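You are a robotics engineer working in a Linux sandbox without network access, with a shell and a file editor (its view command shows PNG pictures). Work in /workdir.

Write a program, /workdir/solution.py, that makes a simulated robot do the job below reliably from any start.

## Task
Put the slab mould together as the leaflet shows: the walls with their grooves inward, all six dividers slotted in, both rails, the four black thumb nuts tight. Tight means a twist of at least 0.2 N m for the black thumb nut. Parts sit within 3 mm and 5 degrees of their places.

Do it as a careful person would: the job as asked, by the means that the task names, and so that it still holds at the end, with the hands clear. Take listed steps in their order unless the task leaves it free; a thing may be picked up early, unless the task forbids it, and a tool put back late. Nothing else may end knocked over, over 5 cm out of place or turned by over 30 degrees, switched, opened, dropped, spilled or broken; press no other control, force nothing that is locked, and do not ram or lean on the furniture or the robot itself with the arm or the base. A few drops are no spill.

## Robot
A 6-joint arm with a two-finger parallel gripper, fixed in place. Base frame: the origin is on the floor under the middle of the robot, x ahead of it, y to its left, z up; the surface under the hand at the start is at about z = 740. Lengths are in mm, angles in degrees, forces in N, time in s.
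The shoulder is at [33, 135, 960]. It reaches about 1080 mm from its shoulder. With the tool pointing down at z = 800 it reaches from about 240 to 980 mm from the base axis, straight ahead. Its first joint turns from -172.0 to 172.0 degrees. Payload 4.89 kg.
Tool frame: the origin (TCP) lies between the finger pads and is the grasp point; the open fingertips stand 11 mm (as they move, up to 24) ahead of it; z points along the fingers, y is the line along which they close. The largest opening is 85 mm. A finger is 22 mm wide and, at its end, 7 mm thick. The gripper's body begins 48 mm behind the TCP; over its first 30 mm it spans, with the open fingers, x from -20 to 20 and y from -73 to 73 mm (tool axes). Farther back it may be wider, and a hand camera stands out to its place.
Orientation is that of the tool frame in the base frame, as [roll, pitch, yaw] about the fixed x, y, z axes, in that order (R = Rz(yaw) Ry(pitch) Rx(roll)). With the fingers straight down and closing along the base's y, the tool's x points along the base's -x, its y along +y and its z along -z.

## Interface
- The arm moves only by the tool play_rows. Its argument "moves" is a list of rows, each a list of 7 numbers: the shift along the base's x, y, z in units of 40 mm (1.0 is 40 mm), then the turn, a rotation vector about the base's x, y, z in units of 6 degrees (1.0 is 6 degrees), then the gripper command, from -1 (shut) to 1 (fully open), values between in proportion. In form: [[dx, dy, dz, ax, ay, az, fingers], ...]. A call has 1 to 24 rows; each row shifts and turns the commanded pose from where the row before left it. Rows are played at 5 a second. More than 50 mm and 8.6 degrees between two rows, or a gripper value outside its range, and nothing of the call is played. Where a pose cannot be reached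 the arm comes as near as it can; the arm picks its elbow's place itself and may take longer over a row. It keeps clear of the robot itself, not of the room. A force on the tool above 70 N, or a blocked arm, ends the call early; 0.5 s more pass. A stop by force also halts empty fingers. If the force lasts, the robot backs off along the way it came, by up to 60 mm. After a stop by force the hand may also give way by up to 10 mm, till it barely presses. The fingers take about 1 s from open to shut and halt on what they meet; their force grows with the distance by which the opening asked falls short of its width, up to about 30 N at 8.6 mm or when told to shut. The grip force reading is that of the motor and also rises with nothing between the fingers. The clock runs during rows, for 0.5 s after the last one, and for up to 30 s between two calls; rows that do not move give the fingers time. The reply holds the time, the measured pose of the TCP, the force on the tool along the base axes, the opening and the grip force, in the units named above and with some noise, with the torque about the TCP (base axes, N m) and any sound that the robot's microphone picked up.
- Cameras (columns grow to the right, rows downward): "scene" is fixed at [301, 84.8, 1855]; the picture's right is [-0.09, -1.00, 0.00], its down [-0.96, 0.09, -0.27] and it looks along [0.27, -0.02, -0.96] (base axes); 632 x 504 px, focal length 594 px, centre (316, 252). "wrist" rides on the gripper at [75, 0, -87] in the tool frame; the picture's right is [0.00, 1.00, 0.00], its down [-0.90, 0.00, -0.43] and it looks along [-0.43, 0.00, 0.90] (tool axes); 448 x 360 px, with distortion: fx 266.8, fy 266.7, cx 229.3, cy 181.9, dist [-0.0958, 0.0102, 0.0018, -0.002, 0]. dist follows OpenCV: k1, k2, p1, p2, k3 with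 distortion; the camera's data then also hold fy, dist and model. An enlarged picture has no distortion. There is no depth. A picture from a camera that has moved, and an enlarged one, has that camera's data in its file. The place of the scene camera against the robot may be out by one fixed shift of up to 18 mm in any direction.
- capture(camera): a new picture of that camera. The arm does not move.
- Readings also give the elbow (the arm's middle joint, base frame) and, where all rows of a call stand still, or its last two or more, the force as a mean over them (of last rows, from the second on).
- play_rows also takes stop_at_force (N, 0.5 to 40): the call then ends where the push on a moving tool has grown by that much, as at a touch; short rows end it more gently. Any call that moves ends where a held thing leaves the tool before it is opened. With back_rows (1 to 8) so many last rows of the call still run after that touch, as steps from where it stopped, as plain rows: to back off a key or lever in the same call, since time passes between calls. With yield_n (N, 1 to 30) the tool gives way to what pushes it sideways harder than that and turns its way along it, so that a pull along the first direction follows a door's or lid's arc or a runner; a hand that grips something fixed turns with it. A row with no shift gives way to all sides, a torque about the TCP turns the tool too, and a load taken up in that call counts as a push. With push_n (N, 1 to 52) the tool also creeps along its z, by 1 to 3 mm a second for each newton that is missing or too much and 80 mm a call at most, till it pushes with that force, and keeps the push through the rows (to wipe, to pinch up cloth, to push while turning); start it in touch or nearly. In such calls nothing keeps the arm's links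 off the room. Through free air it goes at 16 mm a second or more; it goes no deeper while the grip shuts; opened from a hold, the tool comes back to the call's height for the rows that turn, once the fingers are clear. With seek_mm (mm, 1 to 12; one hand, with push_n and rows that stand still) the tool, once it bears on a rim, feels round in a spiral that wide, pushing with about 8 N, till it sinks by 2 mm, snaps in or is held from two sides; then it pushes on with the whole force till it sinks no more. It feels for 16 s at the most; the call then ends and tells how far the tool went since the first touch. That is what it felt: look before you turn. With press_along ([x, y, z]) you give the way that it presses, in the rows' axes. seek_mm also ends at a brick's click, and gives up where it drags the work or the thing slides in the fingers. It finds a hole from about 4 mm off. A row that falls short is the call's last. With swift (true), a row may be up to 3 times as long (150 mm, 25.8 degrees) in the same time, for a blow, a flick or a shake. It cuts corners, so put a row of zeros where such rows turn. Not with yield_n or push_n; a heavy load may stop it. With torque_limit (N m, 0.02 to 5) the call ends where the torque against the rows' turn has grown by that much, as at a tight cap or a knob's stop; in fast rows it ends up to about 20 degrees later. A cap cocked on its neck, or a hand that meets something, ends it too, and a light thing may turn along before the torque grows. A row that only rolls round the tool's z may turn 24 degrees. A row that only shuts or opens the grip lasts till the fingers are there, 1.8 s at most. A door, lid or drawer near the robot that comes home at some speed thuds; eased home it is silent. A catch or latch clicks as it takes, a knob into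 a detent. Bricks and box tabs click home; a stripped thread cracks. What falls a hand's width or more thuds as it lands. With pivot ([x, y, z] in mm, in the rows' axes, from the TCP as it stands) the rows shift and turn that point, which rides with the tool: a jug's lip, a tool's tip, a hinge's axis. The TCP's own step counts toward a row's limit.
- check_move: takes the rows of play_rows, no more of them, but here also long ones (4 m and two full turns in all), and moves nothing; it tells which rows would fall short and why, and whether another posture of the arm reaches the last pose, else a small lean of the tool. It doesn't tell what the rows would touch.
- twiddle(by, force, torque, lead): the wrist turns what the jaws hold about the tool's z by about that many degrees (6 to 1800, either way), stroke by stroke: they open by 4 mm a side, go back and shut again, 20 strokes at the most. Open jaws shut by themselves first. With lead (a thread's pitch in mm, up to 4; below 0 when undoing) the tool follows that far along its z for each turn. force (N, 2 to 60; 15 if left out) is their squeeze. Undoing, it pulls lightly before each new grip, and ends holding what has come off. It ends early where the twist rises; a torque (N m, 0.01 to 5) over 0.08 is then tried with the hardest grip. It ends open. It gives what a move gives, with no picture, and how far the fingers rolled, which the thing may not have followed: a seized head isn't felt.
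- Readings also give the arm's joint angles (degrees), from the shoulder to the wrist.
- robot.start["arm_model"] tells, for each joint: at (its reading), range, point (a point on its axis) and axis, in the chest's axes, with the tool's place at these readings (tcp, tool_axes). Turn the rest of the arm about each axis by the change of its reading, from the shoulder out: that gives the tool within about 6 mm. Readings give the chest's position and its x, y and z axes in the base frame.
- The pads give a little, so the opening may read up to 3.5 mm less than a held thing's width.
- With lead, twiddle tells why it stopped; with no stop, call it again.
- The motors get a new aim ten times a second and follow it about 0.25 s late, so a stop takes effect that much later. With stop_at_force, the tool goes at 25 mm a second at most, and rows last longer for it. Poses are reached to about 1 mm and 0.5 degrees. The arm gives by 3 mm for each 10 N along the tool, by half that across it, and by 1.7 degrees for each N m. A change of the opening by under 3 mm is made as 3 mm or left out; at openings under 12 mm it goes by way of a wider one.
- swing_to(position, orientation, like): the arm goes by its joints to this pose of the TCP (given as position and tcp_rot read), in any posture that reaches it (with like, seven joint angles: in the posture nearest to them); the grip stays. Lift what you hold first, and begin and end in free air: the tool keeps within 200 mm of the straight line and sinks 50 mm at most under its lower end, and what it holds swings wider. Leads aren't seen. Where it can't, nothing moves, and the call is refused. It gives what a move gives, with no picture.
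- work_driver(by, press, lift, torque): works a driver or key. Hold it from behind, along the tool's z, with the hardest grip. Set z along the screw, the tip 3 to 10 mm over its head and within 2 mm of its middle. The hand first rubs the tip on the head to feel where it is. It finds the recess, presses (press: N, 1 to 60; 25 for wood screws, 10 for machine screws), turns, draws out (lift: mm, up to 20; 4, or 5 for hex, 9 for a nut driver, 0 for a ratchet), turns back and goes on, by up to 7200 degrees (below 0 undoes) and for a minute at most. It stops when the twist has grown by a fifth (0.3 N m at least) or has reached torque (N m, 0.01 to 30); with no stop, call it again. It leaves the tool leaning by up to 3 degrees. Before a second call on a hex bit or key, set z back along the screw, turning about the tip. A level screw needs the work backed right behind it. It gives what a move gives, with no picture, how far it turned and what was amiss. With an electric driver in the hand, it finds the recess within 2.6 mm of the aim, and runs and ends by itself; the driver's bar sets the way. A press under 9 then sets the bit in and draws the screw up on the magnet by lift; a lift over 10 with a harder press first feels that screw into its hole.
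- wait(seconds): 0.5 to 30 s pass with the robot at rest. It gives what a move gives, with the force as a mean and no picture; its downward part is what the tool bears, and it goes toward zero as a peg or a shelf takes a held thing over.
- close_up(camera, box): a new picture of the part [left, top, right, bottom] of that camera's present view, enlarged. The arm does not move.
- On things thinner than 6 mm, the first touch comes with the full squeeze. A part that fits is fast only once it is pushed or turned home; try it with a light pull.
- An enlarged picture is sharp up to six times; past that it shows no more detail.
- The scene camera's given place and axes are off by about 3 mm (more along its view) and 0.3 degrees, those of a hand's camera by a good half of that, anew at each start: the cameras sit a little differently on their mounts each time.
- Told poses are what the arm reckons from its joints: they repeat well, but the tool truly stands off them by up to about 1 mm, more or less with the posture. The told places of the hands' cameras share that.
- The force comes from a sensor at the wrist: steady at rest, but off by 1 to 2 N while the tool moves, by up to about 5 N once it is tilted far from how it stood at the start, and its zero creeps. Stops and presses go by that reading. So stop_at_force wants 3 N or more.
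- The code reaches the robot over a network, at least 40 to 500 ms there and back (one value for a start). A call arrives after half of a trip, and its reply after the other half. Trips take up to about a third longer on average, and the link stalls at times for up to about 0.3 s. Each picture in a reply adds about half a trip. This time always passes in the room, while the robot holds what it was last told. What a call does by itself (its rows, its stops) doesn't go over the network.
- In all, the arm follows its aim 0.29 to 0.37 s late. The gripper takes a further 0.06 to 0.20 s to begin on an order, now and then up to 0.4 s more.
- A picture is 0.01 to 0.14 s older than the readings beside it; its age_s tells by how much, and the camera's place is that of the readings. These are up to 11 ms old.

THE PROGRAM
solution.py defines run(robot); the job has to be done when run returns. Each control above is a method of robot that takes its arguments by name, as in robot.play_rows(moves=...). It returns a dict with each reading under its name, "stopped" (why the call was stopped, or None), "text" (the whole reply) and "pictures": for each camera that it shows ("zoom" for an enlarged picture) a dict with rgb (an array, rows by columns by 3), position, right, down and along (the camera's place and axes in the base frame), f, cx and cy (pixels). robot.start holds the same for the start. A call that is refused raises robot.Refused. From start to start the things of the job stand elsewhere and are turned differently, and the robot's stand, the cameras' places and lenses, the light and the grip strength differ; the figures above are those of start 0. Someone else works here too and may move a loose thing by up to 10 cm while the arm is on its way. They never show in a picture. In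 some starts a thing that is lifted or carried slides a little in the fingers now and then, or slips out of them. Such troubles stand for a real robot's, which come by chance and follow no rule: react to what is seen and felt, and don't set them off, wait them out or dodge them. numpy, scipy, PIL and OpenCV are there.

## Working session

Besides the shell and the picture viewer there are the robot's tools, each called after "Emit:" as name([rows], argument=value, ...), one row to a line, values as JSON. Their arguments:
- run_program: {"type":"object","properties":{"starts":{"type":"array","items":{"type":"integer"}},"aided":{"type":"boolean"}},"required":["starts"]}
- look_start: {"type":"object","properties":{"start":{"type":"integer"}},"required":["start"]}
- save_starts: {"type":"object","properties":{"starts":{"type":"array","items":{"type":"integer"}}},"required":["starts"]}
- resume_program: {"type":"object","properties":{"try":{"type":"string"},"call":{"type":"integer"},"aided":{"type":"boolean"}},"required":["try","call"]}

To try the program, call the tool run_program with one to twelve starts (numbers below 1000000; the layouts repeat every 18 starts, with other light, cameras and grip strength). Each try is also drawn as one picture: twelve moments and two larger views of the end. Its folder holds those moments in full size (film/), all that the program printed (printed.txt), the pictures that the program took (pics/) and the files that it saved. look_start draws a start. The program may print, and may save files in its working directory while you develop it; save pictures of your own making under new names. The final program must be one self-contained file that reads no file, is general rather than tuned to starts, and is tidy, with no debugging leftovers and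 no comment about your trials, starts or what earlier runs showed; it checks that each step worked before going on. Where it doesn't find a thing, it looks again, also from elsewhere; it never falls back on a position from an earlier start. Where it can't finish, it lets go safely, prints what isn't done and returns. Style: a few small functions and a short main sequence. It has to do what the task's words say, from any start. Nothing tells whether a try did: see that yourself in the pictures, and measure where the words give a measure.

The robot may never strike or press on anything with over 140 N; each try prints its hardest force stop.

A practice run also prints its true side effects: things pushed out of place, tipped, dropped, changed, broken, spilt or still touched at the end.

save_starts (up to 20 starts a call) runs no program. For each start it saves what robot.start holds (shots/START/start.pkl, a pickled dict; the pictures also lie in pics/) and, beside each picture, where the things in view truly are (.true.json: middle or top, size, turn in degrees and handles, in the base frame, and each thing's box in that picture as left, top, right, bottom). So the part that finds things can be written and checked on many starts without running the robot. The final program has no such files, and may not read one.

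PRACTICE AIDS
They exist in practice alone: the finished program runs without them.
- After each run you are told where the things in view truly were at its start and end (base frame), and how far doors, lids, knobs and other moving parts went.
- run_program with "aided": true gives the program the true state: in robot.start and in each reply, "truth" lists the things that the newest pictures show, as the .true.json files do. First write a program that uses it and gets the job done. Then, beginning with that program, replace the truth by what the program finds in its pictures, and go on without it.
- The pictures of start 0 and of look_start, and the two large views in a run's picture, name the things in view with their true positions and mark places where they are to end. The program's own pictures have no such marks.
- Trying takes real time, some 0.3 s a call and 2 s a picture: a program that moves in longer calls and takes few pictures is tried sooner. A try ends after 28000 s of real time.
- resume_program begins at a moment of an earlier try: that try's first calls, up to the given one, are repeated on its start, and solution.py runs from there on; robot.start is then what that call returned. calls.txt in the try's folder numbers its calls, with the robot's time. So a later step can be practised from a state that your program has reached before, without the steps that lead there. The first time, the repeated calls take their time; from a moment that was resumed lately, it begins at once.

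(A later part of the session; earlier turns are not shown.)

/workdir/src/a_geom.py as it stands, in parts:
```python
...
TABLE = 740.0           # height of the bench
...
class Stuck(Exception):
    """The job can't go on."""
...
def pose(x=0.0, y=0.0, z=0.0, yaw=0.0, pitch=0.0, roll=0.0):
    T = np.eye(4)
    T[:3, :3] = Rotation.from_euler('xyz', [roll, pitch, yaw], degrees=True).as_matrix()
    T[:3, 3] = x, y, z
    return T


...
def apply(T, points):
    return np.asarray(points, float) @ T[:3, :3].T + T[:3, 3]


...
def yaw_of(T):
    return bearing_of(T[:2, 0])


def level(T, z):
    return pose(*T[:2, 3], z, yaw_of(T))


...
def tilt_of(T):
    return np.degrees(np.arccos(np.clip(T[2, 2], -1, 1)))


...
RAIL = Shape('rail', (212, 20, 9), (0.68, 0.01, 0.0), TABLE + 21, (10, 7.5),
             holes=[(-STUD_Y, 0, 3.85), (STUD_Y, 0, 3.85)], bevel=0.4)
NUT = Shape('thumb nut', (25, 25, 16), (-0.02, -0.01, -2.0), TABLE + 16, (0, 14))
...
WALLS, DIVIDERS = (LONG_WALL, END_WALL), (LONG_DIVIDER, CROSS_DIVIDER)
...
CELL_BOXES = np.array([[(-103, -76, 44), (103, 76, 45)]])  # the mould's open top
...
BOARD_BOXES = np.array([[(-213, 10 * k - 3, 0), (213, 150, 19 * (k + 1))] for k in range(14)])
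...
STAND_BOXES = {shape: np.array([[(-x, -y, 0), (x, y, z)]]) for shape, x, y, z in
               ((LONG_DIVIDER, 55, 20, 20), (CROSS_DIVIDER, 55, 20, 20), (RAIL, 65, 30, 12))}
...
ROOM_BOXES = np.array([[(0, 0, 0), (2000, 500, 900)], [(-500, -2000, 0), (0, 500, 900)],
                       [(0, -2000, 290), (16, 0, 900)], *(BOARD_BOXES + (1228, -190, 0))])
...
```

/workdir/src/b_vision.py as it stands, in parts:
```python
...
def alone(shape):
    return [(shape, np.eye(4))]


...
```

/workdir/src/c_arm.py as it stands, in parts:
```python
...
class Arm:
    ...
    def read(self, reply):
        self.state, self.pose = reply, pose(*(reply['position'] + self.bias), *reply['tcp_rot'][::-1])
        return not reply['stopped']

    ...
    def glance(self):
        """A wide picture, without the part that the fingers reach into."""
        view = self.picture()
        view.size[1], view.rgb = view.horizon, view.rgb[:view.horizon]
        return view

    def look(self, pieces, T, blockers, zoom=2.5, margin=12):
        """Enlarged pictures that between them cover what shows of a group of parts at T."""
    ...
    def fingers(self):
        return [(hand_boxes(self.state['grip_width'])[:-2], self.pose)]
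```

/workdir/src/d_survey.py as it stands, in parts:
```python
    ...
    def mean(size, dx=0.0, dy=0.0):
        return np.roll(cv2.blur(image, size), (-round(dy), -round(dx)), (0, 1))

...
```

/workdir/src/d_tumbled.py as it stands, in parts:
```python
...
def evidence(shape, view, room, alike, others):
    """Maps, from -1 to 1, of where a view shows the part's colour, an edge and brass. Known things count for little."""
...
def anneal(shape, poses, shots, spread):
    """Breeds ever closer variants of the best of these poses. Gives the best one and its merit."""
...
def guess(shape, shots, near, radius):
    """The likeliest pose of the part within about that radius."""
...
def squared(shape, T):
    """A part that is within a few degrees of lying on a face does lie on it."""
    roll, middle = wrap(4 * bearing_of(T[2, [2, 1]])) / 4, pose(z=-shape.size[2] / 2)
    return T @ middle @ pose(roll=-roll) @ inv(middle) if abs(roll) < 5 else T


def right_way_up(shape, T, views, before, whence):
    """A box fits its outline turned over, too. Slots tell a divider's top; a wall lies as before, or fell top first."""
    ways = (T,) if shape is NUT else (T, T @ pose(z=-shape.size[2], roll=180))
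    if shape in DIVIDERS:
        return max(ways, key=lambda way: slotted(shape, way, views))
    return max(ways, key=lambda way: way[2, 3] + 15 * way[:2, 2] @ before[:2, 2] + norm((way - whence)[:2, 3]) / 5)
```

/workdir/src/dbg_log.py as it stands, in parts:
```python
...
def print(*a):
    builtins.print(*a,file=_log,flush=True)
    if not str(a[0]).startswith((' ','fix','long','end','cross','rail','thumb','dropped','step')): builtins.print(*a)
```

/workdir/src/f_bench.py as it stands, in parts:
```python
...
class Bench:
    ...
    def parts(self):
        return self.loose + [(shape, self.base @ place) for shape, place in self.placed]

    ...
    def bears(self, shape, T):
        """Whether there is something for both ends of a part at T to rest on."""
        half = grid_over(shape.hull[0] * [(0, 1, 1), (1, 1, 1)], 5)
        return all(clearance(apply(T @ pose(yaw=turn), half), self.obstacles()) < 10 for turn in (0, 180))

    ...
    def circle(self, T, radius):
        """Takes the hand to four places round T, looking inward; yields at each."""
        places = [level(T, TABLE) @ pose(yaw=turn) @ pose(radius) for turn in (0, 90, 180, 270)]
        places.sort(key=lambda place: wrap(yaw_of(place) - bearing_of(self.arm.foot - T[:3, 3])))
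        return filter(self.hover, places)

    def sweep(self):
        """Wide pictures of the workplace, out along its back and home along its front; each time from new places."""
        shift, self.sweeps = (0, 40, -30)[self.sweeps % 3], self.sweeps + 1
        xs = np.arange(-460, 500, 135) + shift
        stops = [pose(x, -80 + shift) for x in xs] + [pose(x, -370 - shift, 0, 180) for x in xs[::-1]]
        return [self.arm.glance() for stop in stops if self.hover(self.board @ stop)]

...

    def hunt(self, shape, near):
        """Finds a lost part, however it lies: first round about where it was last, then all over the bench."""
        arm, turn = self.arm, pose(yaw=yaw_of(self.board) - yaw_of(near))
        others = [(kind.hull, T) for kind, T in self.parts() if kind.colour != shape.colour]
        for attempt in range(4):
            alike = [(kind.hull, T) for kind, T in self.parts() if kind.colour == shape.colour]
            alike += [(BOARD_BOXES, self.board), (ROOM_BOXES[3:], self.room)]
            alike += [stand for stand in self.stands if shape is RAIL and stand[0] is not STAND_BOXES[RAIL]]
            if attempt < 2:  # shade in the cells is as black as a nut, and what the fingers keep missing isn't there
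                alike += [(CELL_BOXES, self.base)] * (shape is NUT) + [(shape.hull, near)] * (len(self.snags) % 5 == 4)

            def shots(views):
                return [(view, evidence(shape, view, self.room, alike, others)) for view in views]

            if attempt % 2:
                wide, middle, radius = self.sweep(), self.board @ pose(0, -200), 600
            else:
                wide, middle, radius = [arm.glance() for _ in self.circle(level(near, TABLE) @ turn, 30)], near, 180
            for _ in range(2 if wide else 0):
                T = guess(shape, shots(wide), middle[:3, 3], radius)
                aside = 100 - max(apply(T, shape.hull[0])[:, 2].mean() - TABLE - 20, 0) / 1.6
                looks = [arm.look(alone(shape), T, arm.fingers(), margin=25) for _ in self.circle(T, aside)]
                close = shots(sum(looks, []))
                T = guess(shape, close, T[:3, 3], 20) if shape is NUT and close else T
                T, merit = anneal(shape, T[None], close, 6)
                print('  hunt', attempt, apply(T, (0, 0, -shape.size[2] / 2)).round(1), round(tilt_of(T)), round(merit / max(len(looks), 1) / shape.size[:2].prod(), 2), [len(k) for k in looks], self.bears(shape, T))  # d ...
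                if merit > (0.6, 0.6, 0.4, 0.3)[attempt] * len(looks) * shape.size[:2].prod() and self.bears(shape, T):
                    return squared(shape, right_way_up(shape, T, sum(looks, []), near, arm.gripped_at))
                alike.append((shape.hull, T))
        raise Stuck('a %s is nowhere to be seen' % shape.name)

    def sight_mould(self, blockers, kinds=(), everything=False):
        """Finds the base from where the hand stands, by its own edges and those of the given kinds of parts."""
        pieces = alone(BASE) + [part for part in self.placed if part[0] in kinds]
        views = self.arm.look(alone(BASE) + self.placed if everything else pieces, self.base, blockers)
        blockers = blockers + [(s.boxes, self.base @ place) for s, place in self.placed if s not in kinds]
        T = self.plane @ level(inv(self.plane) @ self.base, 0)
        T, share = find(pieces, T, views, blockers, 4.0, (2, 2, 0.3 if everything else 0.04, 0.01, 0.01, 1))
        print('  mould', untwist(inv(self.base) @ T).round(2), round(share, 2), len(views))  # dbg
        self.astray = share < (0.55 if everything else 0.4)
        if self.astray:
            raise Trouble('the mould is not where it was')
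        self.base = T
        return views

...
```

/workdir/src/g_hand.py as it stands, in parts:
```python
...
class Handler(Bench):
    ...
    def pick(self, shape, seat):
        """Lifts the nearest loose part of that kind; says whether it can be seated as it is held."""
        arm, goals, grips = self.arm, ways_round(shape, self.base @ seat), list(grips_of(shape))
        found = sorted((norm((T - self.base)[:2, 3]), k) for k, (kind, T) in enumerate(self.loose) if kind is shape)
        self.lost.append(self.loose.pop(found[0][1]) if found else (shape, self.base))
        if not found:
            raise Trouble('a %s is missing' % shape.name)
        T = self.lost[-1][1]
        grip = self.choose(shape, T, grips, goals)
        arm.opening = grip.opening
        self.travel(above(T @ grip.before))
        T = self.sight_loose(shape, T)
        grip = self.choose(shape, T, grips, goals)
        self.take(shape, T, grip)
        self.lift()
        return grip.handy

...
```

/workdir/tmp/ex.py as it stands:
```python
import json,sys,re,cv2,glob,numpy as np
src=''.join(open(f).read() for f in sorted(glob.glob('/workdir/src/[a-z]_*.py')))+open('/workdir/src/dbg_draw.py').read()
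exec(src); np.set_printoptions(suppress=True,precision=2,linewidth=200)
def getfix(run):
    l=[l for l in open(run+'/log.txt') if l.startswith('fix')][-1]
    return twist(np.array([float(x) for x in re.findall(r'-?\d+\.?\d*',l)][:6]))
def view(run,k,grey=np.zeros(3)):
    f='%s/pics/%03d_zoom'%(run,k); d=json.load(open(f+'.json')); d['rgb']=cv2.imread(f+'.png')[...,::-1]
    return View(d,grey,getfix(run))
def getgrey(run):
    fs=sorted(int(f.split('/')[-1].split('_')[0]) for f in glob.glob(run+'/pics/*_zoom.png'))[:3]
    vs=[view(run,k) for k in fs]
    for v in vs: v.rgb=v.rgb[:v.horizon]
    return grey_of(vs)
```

Emit:
run_program(starts=[84,92,95,96,104,106,107,93,74,70], aided=true)

```text
start 84: the program ran to its end; ended at 928 s after 513 calls; force stops 0; side effects: none; picture: runs/042_start84/film.png
truly, at the start (base frame, mm): slab mould base middle [620.0, -82.0, 784.0], turned -6.0 degrees; long wall middle [470.0, 286.0, 762.0], turned -107.0 degrees; end wall middle [772.0, -374.0, 762.0], turned -70.0 degrees; long divider middle [652.0, -350.0, 769.0], turned -73.0 degrees; clamp rail middle [716.0, 250.0, 756.0], turned -90.0 degrees; long wall middle [600.0, 213.0, 762.0], turned -86.0 degrees; end wall middle [886.0, -382.0, 762.0], turned 71.0 degrees; long divider middle [685.0, -340.0, 769.0], turned -73.0 degrees; clamp rail middle [770.0, 250.0, 756.0], turned -90.0 degrees; cross divider middle [522.0, -389.0, 769.0], turned -73.0 degrees; cross divider middle [555.0, -380.0, 769.0], turned -73.0 degrees; cross divider middle [587.0, -370.0, 769.0], turned -73.0 degrees; cross divider middle [620.0, -360.0, 769.0], turned -73.0 degrees; black thumb nut middle [724.0, 85.0, 748.0], turned 26.0 degrees; black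 thumb nut middle [793.0, 424.0, 748.0], turned 72.0 degrees; black thumb nut middle [673.0, 411.0, 748.0], turned -6.0 degrees
truly, at the end (base frame, mm): slab mould base middle [620.0, -82.0, 784.0], turned -6.0 degrees; long wall middle [629.0, 9.0, 782.0], turned -6.0 degrees; end wall middle [505.0, -70.0, 782.0], turned 84.0 degrees; long divider middle [652.0, -350.0, 769.0], turned -73.0 degrees; clamp rail middle [716.0, 250.0, 756.0], turned -90.0 degrees; long wall middle [611.0, -172.0, 782.0], turned 174.0 degrees; end wall middle [735.0, -92.0, 782.0], turned 84.0 degrees; long divider middle [685.0, -340.0, 769.0], turned -73.0 degrees; clamp rail middle [770.0, 250.0, 756.0], turned -90.0 degrees; cross divider middle [522.0, -389.0, 769.0], turned -73.0 degrees; cross divider middle [555.0, -380.0, 769.0], turned -73.0 degrees; cross divider middle [587.0, -370.0, 769.0], turned -73.0 degrees; cross divider middle [620.0, -360.0, 769.0], turned -73.0 degrees; black thumb nut middle [724.0, 85.0, 748.0], turned 26.0 degrees; black thumb nut middle [793.0, 424.0, 748.0], turned 72.0 degrees; black thumb nut middle [673.0, 411.0, 748.0], turned -6.0 degrees
The mould is together and its nuts are tight.

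start 92: the program ran to its end; ended at 733 s after 388 calls; force stops 0; side effects: none; picture: runs/042_start92/film.png
truly, at the start (base frame, mm): slab mould base middle [439.0, -231.0, 784.0], turned -98.0 degrees; long wall middle [537.0, 133.0, 762.0], turned 85.0 degrees; end wall middle [835.0, -536.0, 762.0], turned 53.0 degrees; long divider middle [706.0, -603.0, 769.0], turned -96.0 degrees; clamp rail middle [668.0, 74.0, 756.0], turned -78.0 degrees; long wall middle [601.0, 97.0, 762.0], turned 89.0 degrees; end wall middle [679.0, -386.0, 762.0], turned -25.0 degrees; long divider middle [740.0, -607.0, 769.0], turned -96.0 degrees; clamp rail middle [721.0, 85.0, 756.0], turned -78.0 degrees; cross divider middle [571.0, -587.0, 769.0], turned -96.0 degrees; cross divider middle [605.0, -591.0, 769.0], turned -96.0 degrees; cross divider middle [639.0, -595.0, 769.0], turned -96.0 degrees; cross divider middle [672.0, -599.0, 769.0], turned -96.0 degrees; black thumb nut middle [944.0, 40.0, 748.0], turned 35.0 degrees; black thumb nut middle [652.0, -129.0, 748.0], turned 99.0 degrees; black thumb nut middle [752.0, -308.0, 748.0], turned -80.0 degrees
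truly, at the end (base frame, mm): slab mould base middle [439.0, -231.0, 784.0], turned -98.0 degrees; long wall middle [530.0, -244.0, 782.0], turned -98.0 degrees; end wall middle [424.0, -345.0, 782.0], turned 172.0 degrees; long divider middle [706.0, -603.0, 769.0], turned -96.0 degrees; clamp rail middle [668.0, 74.0, 756.0], turned -78.0 degrees; long wall middle [348.0, -217.0, 782.0], turned 82.0 degrees; end wall middle [456.0, -116.0, 782.0], turned -8.0 degrees; long divider middle [740.0, -607.0, 769.0], turned -96.0 degrees; clamp rail middle [721.0, 85.0, 756.0], turned -78.0 degrees; cross divider middle [571.0, -587.0, 769.0], turned -96.0 degrees; cross divider middle [605.0, -591.0, 769.0], turned -96.0 degrees; cross divider middle [639.0, -595.0, 769.0], turned -96.0 degrees; cross divider middle [672.0, -599.0, 769.0], turned -96.0 degrees; black thumb nut middle [944.0, 40.0, 748.0], turned 35.0 degrees; black thumb nut middle [652.0, -129.0, 748.0], turned 99.0 degrees; black thumb nut middle [752.0, -308.0, 748.0], turned -80.0 degrees
The mould is together and its nuts are tight.

start 95: the program ran to its end; ended at 745 s after 421 calls; force stops 0; side effects: none; picture: runs/042_start95/film.png
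truly, at the start (base frame, mm): slab mould base middle [649.0, -155.0, 784.0], turned -174.0 degrees; long wall middle [403.0, 28.0, 762.0], turned -109.0 degrees; end wall middle [769.0, -421.0, 762.0], turned -92.0 degrees; long divider middle [649.0, -460.0, 769.0], turned -105.0 degrees; clamp rail middle [683.0, 141.0, 756.0], turned -85.0 degrees; long wall middle [606.0, 171.0, 762.0], turned 89.0 degrees; end wall middle [892.0, -501.0, 762.0], turned -14.0 degrees; long divider middle [682.0, -469.0, 769.0], turned -105.0 degrees; clamp rail middle [737.0, 146.0, 756.0], turned -85.0 degrees; cross divider middle [518.0, -425.0, 769.0], turned -105.0 degrees; cross divider middle [550.0, -433.0, 769.0], turned -105.0 degrees; cross divider middle [583.0, -442.0, 769.0], turned -105.0 degrees; cross divider middle [616.0, -451.0, 769.0], turned -105.0 degrees; black thumb nut middle [752.0, 373.0, 748.0], turned -121.0 degrees; black thumb nut middle [835.0, 131.0, 748.0], turned -172.0 degrees; black thumb nut middle [505.0, 21.0, 748.0], turned 146.0 degrees
truly, at the end (base frame, mm): slab mould base middle [649.0, -155.0, 784.0], turned -174.0 degrees; long wall middle [640.0, -64.0, 782.0], turned 6.0 degrees; end wall middle [765.0, -143.0, 782.0], turned -84.0 degrees; long divider middle [649.0, -460.0, 769.0], turned -105.0 degrees; clamp rail middle [683.0, 141.0, 756.0], turned -85.0 degrees; long wall middle [658.0, -246.0, 782.0], turned -174.0 degrees; end wall middle [534.0, -166.0, 782.0], turned 96.0 degrees; long divider middle [682.0, -469.0, 769.0], turned -105.0 degrees; clamp rail middle [737.0, 146.0, 756.0], turned -85.0 degrees; cross divider middle [518.0, -425.0, 769.0], turned -105.0 degrees; cross divider middle [550.0,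 -433.0, 769.0], turned -105.0 degrees; cross divider middle [583.0, -442.0, 769.0], turned -105.0 degrees; cross divider middle [616.0, -451.0, 769.0], turned -105.0 degrees; black thumb nut middle [752.0, 373.0, 748.0], turned -121.0 degrees; black thumb nut middle [835.0, 131.0, 748.0], turned -172.0 degrees; black thumb nut middle [505.0, 21.0, 748.0], turned 146.0 degrees
The mould is together and its nuts are tight.

start 96: the program ran to its end; ended at 682 s after 380 calls; force stops 0; side effects: none; picture: runs/042_start96/film.png
truly, at the start (base frame, mm): slab mould base middle [606.0, -152.0, 784.0], turned 93.0 degrees; long wall middle [316.0, 45.0, 762.0], turned -116.0 degrees; end wall middle [709.0, -439.0, 762.0], turned -88.0 degrees; long divider middle [611.0, -452.0, 769.0], turned -100.0 degrees; clamp rail middle [652.0, 134.0, 756.0], turned -72.0 degrees; long wall middle [550.0, 184.0, 762.0], turned 81.0 degrees; end wall middle [878.0, -484.0, 762.0], turned 153.0 degrees; long divider middle [644.0, -458.0, 769.0], turned -100.0 degrees; clamp rail middle [704.0, 150.0, 756.0], turned -72.0 degrees; cross divider middle [477.0, -428.0, 769.0], turned -100.0 degrees; cross divider middle [511.0, -434.0, 769.0], turned -100.0 degrees; cross divider middle [544.0, -440.0, 769.0], turned -100.0 degrees; cross divider middle [578.0, -446.0, 769.0], turned -100.0 degrees; black thumb nut middle [850.0, 200.0, 748.0], turned 1.0 degrees; black thumb nut middle [678.0, 305.0, 748.0], turned 95.0 degrees; black thumb nut middle [753.0, 289.0, 748.0], turned 130.0 degrees
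truly, at the end (base frame, mm): slab mould base middle [606.0, -152.0, 784.0], turned 93.0 degrees; long wall middle [697.0, -148.0, 782.0], turned -87.0 degrees; end wall middle [601.0, -36.0, 782.0], turned 3.0 degrees; long divider middle [611.0, -452.0, 769.0], turned -100.0 degrees; clamp rail middle [652.0, 134.0, 756.0], turned -72.0 degrees; long wall middle [515.0, -157.0, 782.0], turned 93.0 degrees; end wall middle [611.0, -268.0, 782.0], turned -177.0 degrees; long divider middle [644.0, -458.0, 769.0], turned -100.0 degrees; clamp rail middle [704.0, 150.0, 756.0], turned -72.0 degrees; cross divider middle [477.0, -428.0, 769.0], turned -100.0 degrees; cross divider middle [511.0, -434.0, 769.0], turned -100.0 degrees; cross divider middle [544.0, -440.0, 769.0], turned -100.0 degrees; cross divider middle [578.0, -446.0, 769.0], turned -100.0 degrees; black thumb nut middle [850.0, 200.0, 748.0], turned 1.0 degrees; black thumb nut middle [678.0, 305.0, 748.0], turned 95.0 degrees; black thumb nut middle [753.0, 289.0, 748.0], turned 130.0 degrees
The mould is together and its nuts are tight.

start 104: the program ran to its end; ended at 681 s after 380 calls; force stops 0; side effects: none; picture: runs/042_start104/film.png
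truly, at the start (base frame, mm): slab mould base middle [597.0, -174.0, 784.0], turned -88.0 degrees; long wall middle [405.0, 119.0, 762.0], turned 130.0 degrees; end wall middle [775.0, -213.0, 762.0], turned 95.0 degrees; long divider middle [642.0, -480.0, 769.0], turned -56.0 degrees; clamp rail middle [636.0, 105.0, 756.0], turned -83.0 degrees; long wall middle [557.0, 183.0, 762.0], turned 92.0 degrees; end wall middle [857.0, -489.0, 762.0], turned 25.0 degrees; long divider middle [671.0, -462.0, 769.0], turned -56.0 degrees; clamp rail middle [690.0, 112.0, 756.0], turned -83.0 degrees; cross divider middle [529.0, -556.0, 769.0], turned -56.0 degrees; cross divider middle [557.0, -537.0, 769.0], turned -56.0 degrees; cross divider middle [586.0, -518.0, 769.0], turned -56.0 degrees; cross divider middle [614.0, -499.0, 769.0], turned -56.0 degrees; black thumb nut middle [772.0, -79.0, 748.0], turned 121.0 degrees; black thumb nut middle [789.0, 49.0, 748.0], turned -94.0 degrees; black thumb nut middle [552.0, 6.0, 748.0], turned -5.0 degrees
truly, at the end (base frame, mm): slab mould base middle [597.0, -174.0, 784.0], turned -88.0 degrees; long wall middle [506.0, -177.0, 782.0], turned 92.0 degrees; end wall middle [593.0, -59.0, 782.0], turned 2.0 degrees; long divider middle [642.0, -480.0, 769.0], turned -56.0 degrees; clamp rail middle [636.0, 105.0, 756.0], turned -83.0 degrees; long wall middle [687.0, -171.0, 782.0], turned -88.0 degrees; end wall middle [600.0, -291.0, 782.0], turned -178.0 degrees; long divider middle [671.0, -462.0, 769.0], turned -56.0 degrees; clamp rail middle [690.0, 112.0, 756.0], turned -83.0 degrees; cross divider middle [529.0, -556.0, 769.0], turned -56.0 degrees; cross divider middle [557.0, -537.0, 769.0], turned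 -56.0 degrees; cross divider middle [586.0, -518.0, 769.0], turned -56.0 degrees; cross divider middle [614.0, -499.0, 769.0], turned -56.0 degrees; black thumb nut middle [772.0, -79.0, 748.0], turned 121.0 degrees; black thumb nut middle [789.0, 49.0, 748.0], turned -94.0 degrees; black thumb nut middle [552.0, 6.0, 748.0], turned -5.0 degrees
The mould is together and its nuts are tight.

start 106: the program ran to its end; ended at 590 s after 331 calls; force stops 0; side effects: none; picture: runs/042_start106/film.png
truly, at the start (base frame, mm): slab mould base middle [616.0, -276.0, 784.0], turned -166.0 degrees; long wall middle [512.0, -34.0, 762.0], turned -172.0 degrees; end wall middle [831.0, -488.0, 762.0], turned 86.0 degrees; long divider middle [734.0, -552.0, 769.0], turned -91.0 degrees; clamp rail middle [701.0, 69.0, 756.0], turned -91.0 degrees; long wall middle [964.0, 125.0, 762.0], turned 95.0 degrees; end wall middle [892.0, -552.0, 762.0], turned -90.0 degrees; long divider middle [768.0, -552.0, 769.0], turned -91.0 degrees; clamp rail middle [755.0, 69.0, 756.0], turned -91.0 degrees; cross divider middle [598.0, -550.0, 769.0], turned -91.0 degrees; cross divider middle [632.0, -550.0, 769.0], turned -91.0 degrees; cross divider middle [666.0, -551.0, 769.0], turned -91.0 degrees; cross divider middle [700.0, -551.0, 769.0], turned -91.0 degrees; black thumb nut middle [610.0, 185.0, 748.0], turned -94.0 degrees; black thumb nut middle [754.0, -87.0, 748.0], turned 129.0 degrees; black thumb nut middle [823.0, -146.0, 748.0], turned 2.0 degrees
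truly, at the end (base frame, mm): slab mould base middle [616.0, -276.0, 784.0], turned -166.0 degrees; long wall middle [592.0, -188.0, 782.0], turned 14.0 degrees; end wall middle [728.0, -247.0, 782.0], turned -75.0 degrees; long divider middle [734.0, -552.0, 769.0], turned -91.0 degrees; clamp rail middle [701.0, 69.0, 756.0], turned -91.0 degrees; long wall middle [638.0, -364.0, 782.0], turned -166.0 degrees; end wall middle [503.0, -305.0, 782.0], turned 105.0 degrees; long divider middle [768.0, -552.0, 769.0], turned -91.0 degrees; clamp rail middle [755.0, 69.0, 756.0], turned -91.0 degrees; cross divider middle [598.0, -550.0, 769.0], turned -91.0 degrees; cross divider middle [632.0, -550.0, 769.0], turned -91.0 degrees; cross divider middle [666.0, -551.0, 769.0], turned -91.0 degrees; cross divider middle [700.0, -551.0, 769.0], turned -91.0 degrees; black thumb nut middle [610.0, 185.0, 748.0], turned -94.0 degrees; black thumb nut middle [754.0, -87.0, 748.0], turned 129.0 degrees; black thumb nut middle [823.0, -146.0, 748.0], turned 2.0 degrees
The mould is together and its nuts are tight.

start 107: the program ran to its end; ended at 624 s after 341 calls; force stops 0; side effects: none; picture: runs/042_start107/film.png
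truly, at the start (base frame, mm): slab mould base middle [600.0, -397.0, 784.0], turned -147.0 degrees; long wall middle [519.0, -171.0, 762.0], turned 56.0 degrees; end wall middle [455.0, -661.0, 762.0], turned -136.0 degrees; long divider middle [366.0, -601.0, 769.0], turned -139.0 degrees; clamp rail middle [842.0, -170.0, 756.0], turned -136.0 degrees; long wall middle [1070.0, -255.0, 762.0], turned 128.0 degrees; end wall middle [505.0, -723.0, 762.0], turned -126.0 degrees; long divider middle [389.0, -627.0, 769.0], turned -139.0 degrees; clamp rail middle [879.0, -209.0, 756.0], turned -136.0 degrees; cross divider middle [277.0, -498.0, 769.0], turned -139.0 degrees; cross divider middle [300.0, -524.0, 769.0], turned -139.0 degrees; cross divider middle [322.0, -549.0, 769.0], turned -139.0 degrees; cross divider middle [344.0, -575.0, 769.0], turned -139.0 degrees; black thumb nut middle [764.0, -117.0, 748.0], turned 163.0 degrees; black thumb nut middle [797.0, -75.0, 748.0], turned 0.0 degrees; black thumb nut middle [669.0, -123.0, 748.0], turned -38.0 degrees
truly, at the end (base frame, mm): slab mould base middle [600.0, -397.0, 784.0], turned -147.0 degrees; long wall middle [550.0, -321.0, 782.0], turned 33.0 degrees; end wall middle [697.0, -334.0, 782.0], turned -57.0 degrees; long divider middle [366.0, -601.0, 769.0], turned -139.0 degrees; clamp rail middle [842.0, -170.0, 756.0], turned -136.0 degrees; long wall middle [650.0, -474.0, 782.0], turned -147.0 degrees; end wall middle [503.0, -461.0, 782.0], turned 123.0 degrees; long divider middle [389.0, -627.0, 769.0], turned -139.0 degrees; clamp rail middle [879.0, -209.0, 756.0], turned -136.0 degrees; cross divider middle [277.0, -498.0, 769.0], turned -139.0 degrees; cross divider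 middle [300.0, -524.0, 769.0], turned -139.0 degrees; cross divider middle [322.0, -549.0, 769.0], turned -139.0 degrees; cross divider middle [344.0, -575.0, 769.0], turned -139.0 degrees; black thumb nut middle [764.0, -117.0, 748.0], turned 163.0 degrees; black thumb nut middle [797.0, -75.0, 748.0], turned 0.0 degrees; black thumb nut middle [669.0, -123.0, 748.0], turned -38.0 degrees
The mould is together and its nuts are tight.

start 93: the program ran to its end; ended at 598 s after 342 calls; force stops 0; side effects: none; picture: runs/042_start93/film.png
truly, at the start (base frame, mm): slab mould base middle [480.0, -217.0, 784.0], turned 144.0 degrees; long wall middle [702.0, -23.0, 762.0], turned -170.0 degrees; end wall middle [668.0, -431.0, 762.0], turned -144.0 degrees; long divider middle [394.0, -534.0, 769.0], turned -134.0 degrees; clamp rail middle [933.0, -83.0, 756.0], turned -138.0 degrees; long wall middle [882.0, -40.0, 762.0], turned 44.0 degrees; end wall middle [606.0, -757.0, 762.0], turned 114.0 degrees; long divider middle [418.0, -557.0, 769.0], turned -134.0 degrees; clamp rail middle [969.0, -123.0, 756.0], turned -138.0 degrees; cross divider middle [296.0, -440.0, 769.0], turned -134.0 degrees; cross divider middle [320.0, -463.0, 769.0], turned -134.0 degrees; cross divider middle [345.0, -487.0, 769.0], turned -134.0 degrees; cross divider middle [369.0, -510.0, 769.0], turned -134.0 degrees; black thumb nut middle [876.0, -271.0, 748.0], turned -180.0 degrees; black thumb nut middle [810.0, -233.0, 748.0], turned -137.0 degrees; black thumb nut middle [954.0, -229.0, 748.0], turned 88.0 degrees
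truly, at the end (base frame, mm): slab mould base middle [480.0, -217.0, 784.0], turned 144.0 degrees; long wall middle [534.0, -143.0, 782.0], turned -36.0 degrees; end wall middle [575.0, -286.0, 782.0], turned -126.0 degrees; long divider middle [394.0, -534.0, 769.0], turned -134.0 degrees; clamp rail middle [933.0, -83.0, 756.0], turned -138.0 degrees; long wall middle [427.0, -291.0, 782.0], turned 144.0 degrees; end wall middle [386.0, -148.0, 782.0], turned 54.0 degrees; long divider middle [418.0, -557.0, 769.0], turned -134.0 degrees; clamp rail middle [969.0, -123.0, 756.0], turned -138.0 degrees; cross divider middle [296.0, -440.0, 769.0], turned -134.0 degrees; cross divider middle [320.0, -463.0, 769.0], turned -134.0 degrees; cross divider middle [345.0, -487.0, 769.0], turned -134.0 degrees; cross divider middle [369.0, -510.0, 769.0], turned -134.0 degrees; black thumb nut middle [876.0, -271.0, 748.0], turned -180.0 degrees; black thumb nut middle [810.0, -233.0, 748.0], turned -137.0 degrees; black thumb nut middle [954.0, -229.0, 748.0], turned 88.0 degrees
The mould is together and its nuts are tight.

start 74: the program ran to its end; ended at 761 s after 361 calls; force stops 0; side effects: none; picture: runs/042_start74/film.png
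truly, at the start (base frame, mm): slab mould base middle [439.0, -231.0, 784.0], turned -98.0 degrees; long wall middle [537.0, 133.0, 762.0], turned 85.0 degrees; end wall middle [835.0, -536.0, 762.0], turned 53.0 degrees; long divider middle [706.0, -603.0, 769.0], turned -96.0 degrees; clamp rail middle [668.0, 74.0, 756.0], turned -78.0 degrees; long wall middle [601.0, 97.0, 762.0], turned 89.0 degrees; end wall middle [679.0, -386.0, 762.0], turned -25.0 degrees; long divider middle [740.0, -607.0, 769.0], turned -96.0 degrees; clamp rail middle [721.0, 85.0, 756.0], turned -78.0 degrees; cross divider middle [571.0, -587.0, 769.0], turned -96.0 degrees; cross divider middle [605.0, -591.0, 769.0], turned -96.0 degrees; cross divider middle [639.0, -595.0, 769.0], turned -96.0 degrees; cross divider middle [672.0, -599.0, 769.0], turned -96.0 degrees; black thumb nut middle [944.0, 40.0, 748.0], turned 35.0 degrees; black thumb nut middle [652.0, -129.0, 748.0], turned 99.0 degrees; black thumb nut middle [752.0, -308.0, 748.0], turned -80.0 degrees
truly, at the end (base frame, mm): slab mould base middle [439.0, -231.0, 784.0], turned -98.0 degrees; long wall middle [529.0, -244.0, 782.0], turned -98.0 degrees; end wall middle [421.0, -345.0, 782.0], turned 171.0 degrees; long divider middle [706.0, -603.0, 769.0], turned -96.0 degrees; clamp rail middle [668.0, 74.0, 756.0], turned -78.0 degrees; long wall middle [349.0, -217.0, 782.0], turned 82.0 degrees; end wall middle [456.0, -116.0, 782.0], turned -8.0 degrees; long divider middle [740.0, -607.0, 769.0], turned -96.0 degrees; clamp rail middle [721.0, 85.0, 756.0], turned -78.0 degrees; cross divider middle [571.0, -587.0, 769.0], turned -96.0 degrees; cross divider middle [605.0, -591.0, 769.0], turned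 -96.0 degrees; cross divider middle [639.0, -595.0, 769.0], turned -96.0 degrees; cross divider middle [672.0, -599.0, 769.0], turned -96.0 degrees; black thumb nut middle [944.0, 40.0, 748.0], turned 35.0 degrees; black thumb nut middle [652.0, -129.0, 748.0], turned 99.0 degrees; black thumb nut middle [752.0, -308.0, 748.0], turned -80.0 degrees
The mould is together and its nuts are tight.

start 70: the program ran to its end; ended at 2663 s after 1146 calls; force stops 0; side effects: none; picture: runs/042_start70/film.png
truly, at the start (base frame, mm): slab mould base middle [616.0, -276.0, 784.0], turned -166.0 degrees; long wall middle [512.0, -34.0, 762.0], turned -172.0 degrees; end wall middle [831.0, -488.0, 762.0], turned 86.0 degrees; long divider middle [734.0, -552.0, 769.0], turned -91.0 degrees; clamp rail middle [701.0, 69.0, 756.0], turned -91.0 degrees; long wall middle [964.0, 125.0, 762.0], turned 95.0 degrees; end wall middle [892.0, -552.0, 762.0], turned -90.0 degrees; long divider middle [768.0, -552.0, 769.0], turned -91.0 degrees; clamp rail middle [755.0, 69.0, 756.0], turned -91.0 degrees; cross divider middle [598.0, -550.0, 769.0], turned -91.0 degrees; cross divider middle [632.0, -550.0, 769.0], turned -91.0 degrees; cross divider middle [666.0, -551.0, 769.0], turned -91.0 degrees; cross divider middle [700.0, -551.0, 769.0], turned -91.0 degrees; black thumb nut middle [610.0, 185.0, 748.0], turned -94.0 degrees; black thumb nut middle [754.0, -87.0, 748.0], turned 129.0 degrees; black thumb nut middle [823.0, -146.0, 748.0], turned 2.0 degrees
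truly, at the end (base frame, mm): slab mould base middle [616.0, -276.0, 784.0], turned -166.0 degrees; long wall middle [592.0, -188.0, 782.0], turned 14.0 degrees; end wall middle [728.0, -247.0, 782.0], turned -75.0 degrees; long divider middle [734.0, -552.0, 769.0], turned -91.0 degrees; clamp rail middle [701.0, 69.0, 756.0], turned -91.0 degrees; long wall middle [638.0, -364.0, 782.0], turned -166.0 degrees; end wall middle [502.0, -305.0, 782.0], turned 105.0 degrees; long divider middle [768.0, -552.0, 769.0], turned -91.0 degrees; clamp rail middle [755.0, 69.0, 756.0], turned -91.0 degrees; cross divider middle [598.0, -550.0, 769.0], turned -91.0 degrees; cross divider middle [632.0, -550.0, 769.0], turned -91.0 degrees; cross divider middle [666.0, -551.0, 769.0], turned -91.0 degrees; cross divider middle [700.0, -551.0, 769.0], turned -91.0 degrees; black thumb nut middle [610.0, 185.0, 748.0], turned -94.0 degrees; black thumb nut middle [754.0, -87.0, 748.0], turned 129.0 degrees; black thumb nut middle [823.0, -146.0, 748.0], turned 2.0 degrees
The mould is together and its nuts are tight.
```

```bash
cd /workdir; for s in 84 92 95 96 104 106 107 93 74 70; do echo "== $s"; sed -n '/DROP/,$p' runs/042_start$s/log.txt | grep  'step\|DROP\|truth\|toppled\|lerr\|drag\|HARD\|SHORT\|  down\|  grip.*False\|wall: [^i]' | cut -c1-130 | head -40; done
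```

```text
== 84
  DROP [ 886. -382.  785.]
  truth [([908, -390, 748], 90, [317, -278, -12])]
  grip 3.3 3.7 45.0 False 12 [ -0. -20. -26.]
end wall: stopped in row 6: the held thing left the tool
end wall: the end wall has left the fingers
  truth [([910, -390, 748], 90, [319, -278, -12])]
  grip 3.7 3.3 45.0 False 12 [ -0.  20. -19.]
end wall: stopped in row 6: the held thing left the tool
end wall: the end wall has left the fingers
  truth [([584, 235, 748], 90, [-66, 312, -11])]
  grip 15.8 -0.7 45.0 False 0 [  0.  25. -23.]
  toppled 15.6
  down 0 16.4 [ 1.2 -0.1  2.5] [544. 216. 761.]
  lerr [-0.8  0.6] 180
== 92
  DROP [ 835. -536.  785.]
  truth [([857, -553, 748], 90, [261, 458, -13])]
  drag [ 859. -554.  747.] [-6. 14.  0.] 152 [-5.6 12.9 -4.3] [1.8, -1.7, 6.8] None
  truth [([851, -539, 748], 90, [248, 450, -13])]
  grip 3.7 14.4 45.0 False 27 [-26. -23. -26.]
  down 90 6.3 [-0.6  0.2  8.5] [527.  50. 765.]
  truth [([520, 75, 748], 90, [-314, 36, -12])]
  grip 15.7 -0.8 45.0 False 0 [  0.  25. -23.]
  toppled 15.6
  down 0 16.0 [ 0.4 -0.9  3.3] [522. 127. 761.]
== 95
  DROP [ 893. -501.  786.]
  truth [([886, -525, 748], 90, [-197, 392, -12])]
  grip 7.4 8.2 45.0 False 12 [-37.  26. -23.]
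  down 90 8.7 [0.5 0.2 0.3] [509. 232. 770.]
  truth [([489, 263, 748], 90, [118, -432, -11])]
  grip 16.0 -0.7 45.0 False 0 [  0. -25. -22.]
  toppled 15.7
  down 0 15.9 [-0.  -0.   3.8] [489. 263. 761.]
== 96
  DROP [ 878. -484.  785.]
  truth [([868, -502, 748], 90, [362, 246, -12])]
  grip 3.6 5.8 45.0 False 17 [ -4.  22. -26.]
  down 90 6.0 [0.  0.1 9.6] [ 337. -508.  764.]
  truth [([339, -510, 748], 90, [346, -283, -11])]
  grip 15.3 -0.8 45.0 False 0 [  0. -25. -22.]
  toppled 15.7
  down 0 15.7 [0.1 0.2 3.9] [391. -11. 761.]
== 104
  DROP [ 855. -490.  784.]
  truth [([868, -514, 748], 90, [348, 262, -11])]
  grip 3.5 8.9 45.0 False 27 [  8. -23. -26.]
  down 90 6.9 [ 0.  -0.1  9.1] [483. 172. 764.]
  truth [([488, 166, 748], 90, [-344, -96, -12])]
  grip 15.6 -0.7 45.0 False 0 [  0.  25. -23.]
  toppled 15.6
  down 0 16.3 [-0.1  0.1  3.8] [485. 167. 760.]
== 106
  DROP [965. 125. 786.]
  truth [([985, 126, 762], 0, [-458, -296, 2])]
step end wall 384.1
step end wall 464.9
  grip 13.7 15.0 16.0 False 32 [-7. -3.  0.]
  grip 18.2 13.8 16.0 False 27 [ 5.  3. -0.]
end wall: the end wall needs a better grip
  down 0 -2.4 [ 0.5 -0.2  1.1] [507.  17. 784.]
== 107
  DROP [1069. -255.  785.]
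  truth [([1086, -243, 762], 0, [-492, 137, 5])]
  grip 19.1 16.2 24.0 False 38 [42.  3.  1.]
  grip 19.5 16.2 24.0 False 38 [-42.  -3.   1.]
long wall: the long wall needs a better grip
  down 0 -4.4 [-0.1 -0.1 -0.2] [718.  27. 786.]
step end wall 452.9
step end wall 527.8
== 93
  DROP [ 606. -758.  785.]
  truth [([626, -748, 748], 90, [-430, 343, -13])]
  grip 11.8 2.4 45.0 False 12 [  4.  26. -23.]
  toppled 15.6
  down 0 15.9 [-0.1 -0.4  3.7] [697. -24. 762.]
== 74
  DROP [ 834. -537.  785.]
  truth [([817, -522, 751], 88, [234, 416, -8])]
  grip 2.9 6.7 45.0 False 18 [ -4.  22. -19.]
  down 90 7.4 [-0.6  0.2 10. ] [523.  71. 762.]
  truth [([521, 75, 748], 90, [-315, 38, -12])]
  grip 15.5 -0.7 45.0 False 0 [  0. -25. -22.]
  toppled 15.6
  down 0 16.3 [ 0.1 -0.1  3.4] [522. 123. 761.]
== 70
  DROP [964. 124. 785.]
  truth [([965, 125, 762], 0, [-440, -301, 3])]
  grip 19.9 0.2 45.0 False 10 [  0. -29. -22.]
long wall: the fingers missed the long wall
  truth [([967, 125, 762], 0, [-442, -301, 3])]
  grip 18.2 7.1 45.0 False 16 [  0.  29. -23.]
long wall: the fingers missed the long wall
  truth [([968, 125, 762], 0, [-443, -300, 3])]
  drag [973. 129. 757.] [-99.  17.   0.] 166 [0.6 0.3 1.1] [0.7, 0.8, -0.4] stopped in row 8: the force on the tool changed by as 
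  truth [([968, 125, 762], 0, [-443, -300, 3])]
  grip 18.6 7.4 45.0 False 15 [-53.  29. -23.]
long wall: the fingers missed the long wall
  truth [([968, 125, 762], 0, [-443, -300, 3])]
  grip 18.7 7.5 45.0 False 16 [-53. -29. -22.]
long wall: the fingers missed the long wall
  truth [([968, 125, 762], 0, [-443, -300, 3])]
  grip 18.0 10.2 45.0 False 16 [-106.  -29.  -22.]
long wall: the fingers missed the long wall
  truth [([968, 125, 762], 0, [-443, -300, 3])]
  grip 18.1 12.9 45.0 False 16 [ 26. -29. -22.]
long wall: the fingers missed the long wall
  truth [([969, 125, 762], 0, [-444, -300, 3])]
  drag [974. 129. 757.] [-91.  41.   0.] 166 [-0.4 -0.2  2.1] [0.1, 1.3, 0.0] stopped in row 7: the force on the tool changed by a
  truth [([969, 125, 762], 0, [-444, -300, 3])]
  grip 18.6 13.1 45.0 False 15 [-79. -29. -22.]
long wall: the fingers missed the long wall
  truth [([969, 125, 762], 0, [-444, -300, 3])]
  grip 7.0 12.0 45.0 False 15 [101. -30. -23.]
long wall: the fingers missed the long wall
  truth [([970, 125, 762], 0, [-445, -300, 3])]
  grip 6.5 15.7 45.0 False 16 [ 79. -29. -23.]
long wall: the fingers missed the long wall
  truth [([970, 125, 762], 0, [-445, -300, 3])]
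  grip 18.4 17.8 45.0 False 16 [-26. -29. -22.]
long wall: the fingers missed the long wall
  truth [([971, 125, 762], 0, [-446, -300, 3])]
  drag [976. 125. 757.] [-91.  40.   0.] 166 [-0.1 -0.5  1.3] [0.3, 1.5, 0.1] stopped in row 7: the force on the tool changed by a
  truth [([971, 125, 762], 0, [-446, -300, 3])]
  grip 19.0 19.3 45.0 False 16 [-106.  -29.  -22.]
long wall: the fingers missed the long wall
```

```bash
cd /workdir && grep 'hunt\|drag' runs/042_start70/log.txt | cut -c1-130 | head -40; grep hunt runs/042_start106/log.txt runs/042_start107/log.txt; ls runs/042_start70/pics | head -0; grep -n close_up runs/042_start70/calls.txt | awk '$2>225 && $2<275' | tr '\n' ';'; grep step runs/042_start70/log.txt
```

```text
  hunt 0 [972.2 130.2 754.8] 100 2.22 [2, 2, 2] True
  hunt 0 [973.  122.1 756.9] 106 2.13 [2, 2, 2] True
  hunt 0 [972.5 128.8 757.3] 107 2.13 [2, 2, 2] True
  drag [973. 129. 757.] [-99.  17.   0.] 166 [0.6 0.3 1.1] [0.7, 0.8, -0.4] stopped in row 8: the force on the tool changed by as 
  hunt 0 [973.7 123.9 756.8] 105 2.21 [2, 2, 2] True
  hunt 0 [1032.7 -127.2  905.9] 78 -0.08 [2, 2, 4] True
  hunt 0 [1014.3 -127.6  910. ] 84 -0.08 [2, 2, 4] True
  hunt 1 [  65.3 -227.1  853.3] 35 -0.19 [2, 2, 2, 3] False
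  hunt 1 [  85.2 -239.3  889.9] 34 -0.12 [2, 2, 2, 3] False
  hunt 2 [973.  123.7 757.4] 106 2.13 [2, 2, 2] True
  hunt 0 [972.9 129.  757.1] 106 2.13 [2, 2, 2] True
  hunt 0 [973.8 121.7 757. ] 106 2.13 [2, 2, 2] True
  hunt 0 [973.9 129.3 757.1] 105 2.12 [2, 2, 2] True
  drag [974. 129. 757.] [-91.  41.   0.] 166 [-0.4 -0.2  2.1] [0.1, 1.3, 0.0] stopped in row 7: the force on the tool changed by a
  hunt 0 [975.  121.4 757. ] 105 2.19 [2, 2, 2] True
  hunt 0 [1105.5 -121.6  854.2] 77 0.0 [1] True
  hunt 0 [1098.8 -104.8  859.7] 78 0.0 [1] True
  hunt 1 [ 241.8 -296.3  930.2] 33 -0.51 [2, 2, 2, 3] False
  hunt 1 [ 257.2 -280.2  937. ] 28 -0.18 [2, 2, 2, 3] False
  hunt 2 [975.8 130.6 754.8] 99 2.12 [2, 2, 2] True
  hunt 0 [975.5 127.  757.3] 106 2.11 [2, 2, 2] True
  hunt 0 [976.2 124.1 757.1] 106 2.12 [2, 2, 2] True
  hunt 0 [975.8 125.4 757.2] 106 2.14 [2, 2, 2] True
  drag [976. 125. 757.] [-91.  40.   0.] 166 [-0.1 -0.5  1.3] [0.3, 1.5, 0.1] stopped in row 7: the force on the tool changed by a
  hunt 0 [974.9 124.6 758.5] 106 2.18 [2, 2, 2] True
  hunt 0 [859.4 244.2 990.3] 147 -0.0 [2, 4, 2, 4] False
  hunt 0 [790.5 309.5 969.3] 86 -0.16 [2, 4, 2, 4] False
  hunt 1 [ 108.5 -472.6  913.8] 164 -0.31 [2, 2, 2, 2] False
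  hunt 1 [  92.9 -469.2  882.2] 155 -0.37 [2, 2, 2, 2] False
  hunt 2 [975.8 123.6 757.7] 106 2.13 [2, 2, 2] True
  hunt 0 [975.7 125.6 757.4] 106 2.13 [2, 2, 2] True
  hunt 0 [976.5 124.9 757.3] 106 2.13 [2, 2, 2] True
  hunt 0 [976.8 124.5 757.4] 105 2.13 [2, 2, 2] True
  drag [977. 124. 757.] [-99.  14.   0.] 166 [-0.   0.   1.2] [-0.2, 1.9, 0.5] stopped in row 8: the force on the tool changed by 
  hunt 0 [979.7 124.7 753.8] 95 2.19 [2, 2, 2] True
  hunt 0 [963.6 128.2 786. ] 131 -0.0 [2, 2, 2] False
  hunt 0 [1093.2  -95.5  805.6] 49 -0.02 [1] True
  hunt 1 [ 68.9 119.9 836.4] 19 0.0 [] False
  hunt 1 [919.9 461.6 814.7] 96 -0.29 [2, 1] True
  hunt 2 [972.2 130.4 762.1] 1 2.03 [2, 2, 2] True
runs/042_start106/log.txt:  hunt 0 [987.3 133.2 761.8] 0 2.08 [2, 2, 2] True
runs/042_start107/log.txt:  hunt 0 [1084.  -242.3  761.6] 0 1.87 [2, 2, 2] True
137:137 232.0 s close_up;148:148 256.5 s close_up;150:150 261.8 s close_up;152:152 267.2 s close_up;step long wall 108.8
step long wall 209.8
step end wall 2455.1
step end wall 2528.3
```

```bash
cd /workdir && python3 - <<'E'
p='src/f_bench.py'; s=open(p).read()
old=s[s.index("    def hunt(self, shape, near):"):s.index("    def sight_mould(")]
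new='''    def hunt(self, shape, near):
        """Finds a lost part, however it lies: first round about where it was last, then all over the bench."""
        arm, turn = self.arm, pose(yaw=yaw_of(self.board) - yaw_of(near))
        others = [(kind.hull, T) for kind, T in self.parts() if kind.colour != shape.colour]
        leaflets = [(BOARD_BOXES, self.board), (ROOM_BOXES[3:], self.room)]
        for attempt in range(4):
            alike = [(kind.hull, T) for kind, T in self.parts() if kind.colour == shape.colour]
            alike += [stand for stand in self.stands if shape is RAIL and stand[0] is not STAND_BOXES[RAIL]]
            if attempt < 2:  # shade in the cells is as black as a nut, and what the fingers keep missing isn't there
                alike += [(CELL_BOXES, self.base)] * (shape is NUT) + [(shape.hull, near)] * (len(self.snags) % 5 == 4)

            def shots(views, ignored):
                return [(view, evidence(shape, view, self.room, alike + ignored, others)) for view in views]

            if attempt % 2:
                wide, middle, radius = self.sweep(), self.board @ pose(0, -200), 600
            else:
                wide, middle, radius = [arm.glance() for _ in self.circle(level(near, TABLE) @ turn, 30)], near, 180
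            for _ in range(2 if wide else 0):
                T = guess(shape, shots(wide, leaflets), middle[:3, 3], radius)
                aside = 100 - max(apply(T, shape.hull[0])[:, 2].mean() - TABLE - 20, 0) / 1.6
                looks = [arm.look(alone(shape), T, arm.fingers(), margin=25) for _ in self.circle(T, aside)]
                close = shots(sum(looks, []), [] if shape in WALLS else leaflets)
                T = guess(shape, close, T[:3, 3], 20) if shape is NUT and close else T
                T, merit = anneal(shape, T[None], close, 6)
                print('  hunt', attempt, apply(T, (0, 0, -shape.size[2] / 2)).round(1), round(tilt_of(T)), round(merit / max(len(looks), 1) / shape.size[:2].prod(), 2), [len(k) for k in looks], self.bears(shape, T))  # dbg
                if merit > (0.6, 0.6, 0.4, 0.3)[attempt] * len(looks) * shape.size[:2].prod() and self.bears(shape, T):
                    return squared(shape, right_way_up(shape, T, sum(looks, []), near, arm.gripped_at))
                alike.append((shape.hull, T))
        raise Stuck('a %s is nowhere to be seen' % shape.name)

'''
s=s.replace(old,new)
s=s.replace("raise Stuck('a %s is nowhere to be seen'","raise Stuck('one %s is nowhere to be seen'")
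open(p,'w').write(s)
p='src/g_hand.py'; s=open(p).read()
s=s.replace("'a %s is missing'","'one %s is missing'")
open(p,'w').write(s)
E
cat > tmp/h1.py <<'E'
exec(open('/workdir/tmp/ex.py').read())
import glob
run='runs/042_start70'
ks=sorted(int(f.split('/')[-1].split('_')[0]) for f in glob.glob(run+'/pics/*_zoom.png'))
ks=[k for k in ks if 146<=k<=185]; print(ks)
for k in ks:
    v=view(run,k); print(k,v.told[:3,3].round(),round(v.f),v.size)
E
python3 tmp/h1.py; sed -n 135,185p runs/042_start70/calls.txt | tr '\n' ';'
```

```text
[155, 156, 157, 163, 176, 178, 180, 184]
155 [947. 232. 992.] 611 [448 358]
156 [947. 232. 992.] 648 [448 358]
157 [947. 232. 992.] 636 [448 358]
163 [947. 233. 868.] 2384 [448 358]
176 [ 773.   76. 1053.] 233 [448 358]
178 [ 702.    2. 1007.] 233 [448 358]
180 [ 776. -109.  993.] 233 [448 358]
184 [ 832.   -9. 1051.] 233 [448 358]
135 229.6 s play_rows;136 231.7 s play_rows;137 232.0 s close_up;138 234.9 s play_rows;139 237.6 s play_rows;140 239.3 s play_rows;141 242.4 s play_rows;142 243.6 s play_rows;143 247.4 s play_rows;144 249.1 s play_rows;145 250.7 s play_rows;146 251.8 s play_rows;147 256.2 s play_rows;148 256.5 s close_up;149 261.6 s play_rows;150 261.8 s close_up;151 266.9 s play_rows;152 267.2 s close_up;153 273.1 s play_rows;154 278.0 s play_rows;155 278.3 s close_up;156 285.2 s play_rows;157 285.6 s close_up;158 286.1 s close_up;159 290.9 s play_rows;160 291.2 s close_up;161 291.6 s close_up;162 296.5 s play_rows;163 296.8 s close_up;164 297.2 s close_up;165 305.1 s play_rows;166 308.5 s play_rows;167 310.0 s play_rows;168 313.9 s play_rows;169 317.3 s play_rows;170 320.5 s play_rows;171 320.8 s close_up;172 323.5 s play_rows;173 326.0 s play_rows;174 327.6 s play_rows;175 329.3 s play_rows;176 333.8 s play_rows;177 334.1 s close_up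;178 339.1 s play_rows;179 339.4 s close_up;180 344.5 s play_rows;181 344.8 s close_up;182 352.6 s play_rows;183 355.1 s play_rows;184 355.4 s close_up;185 355.9 s close_up;
```

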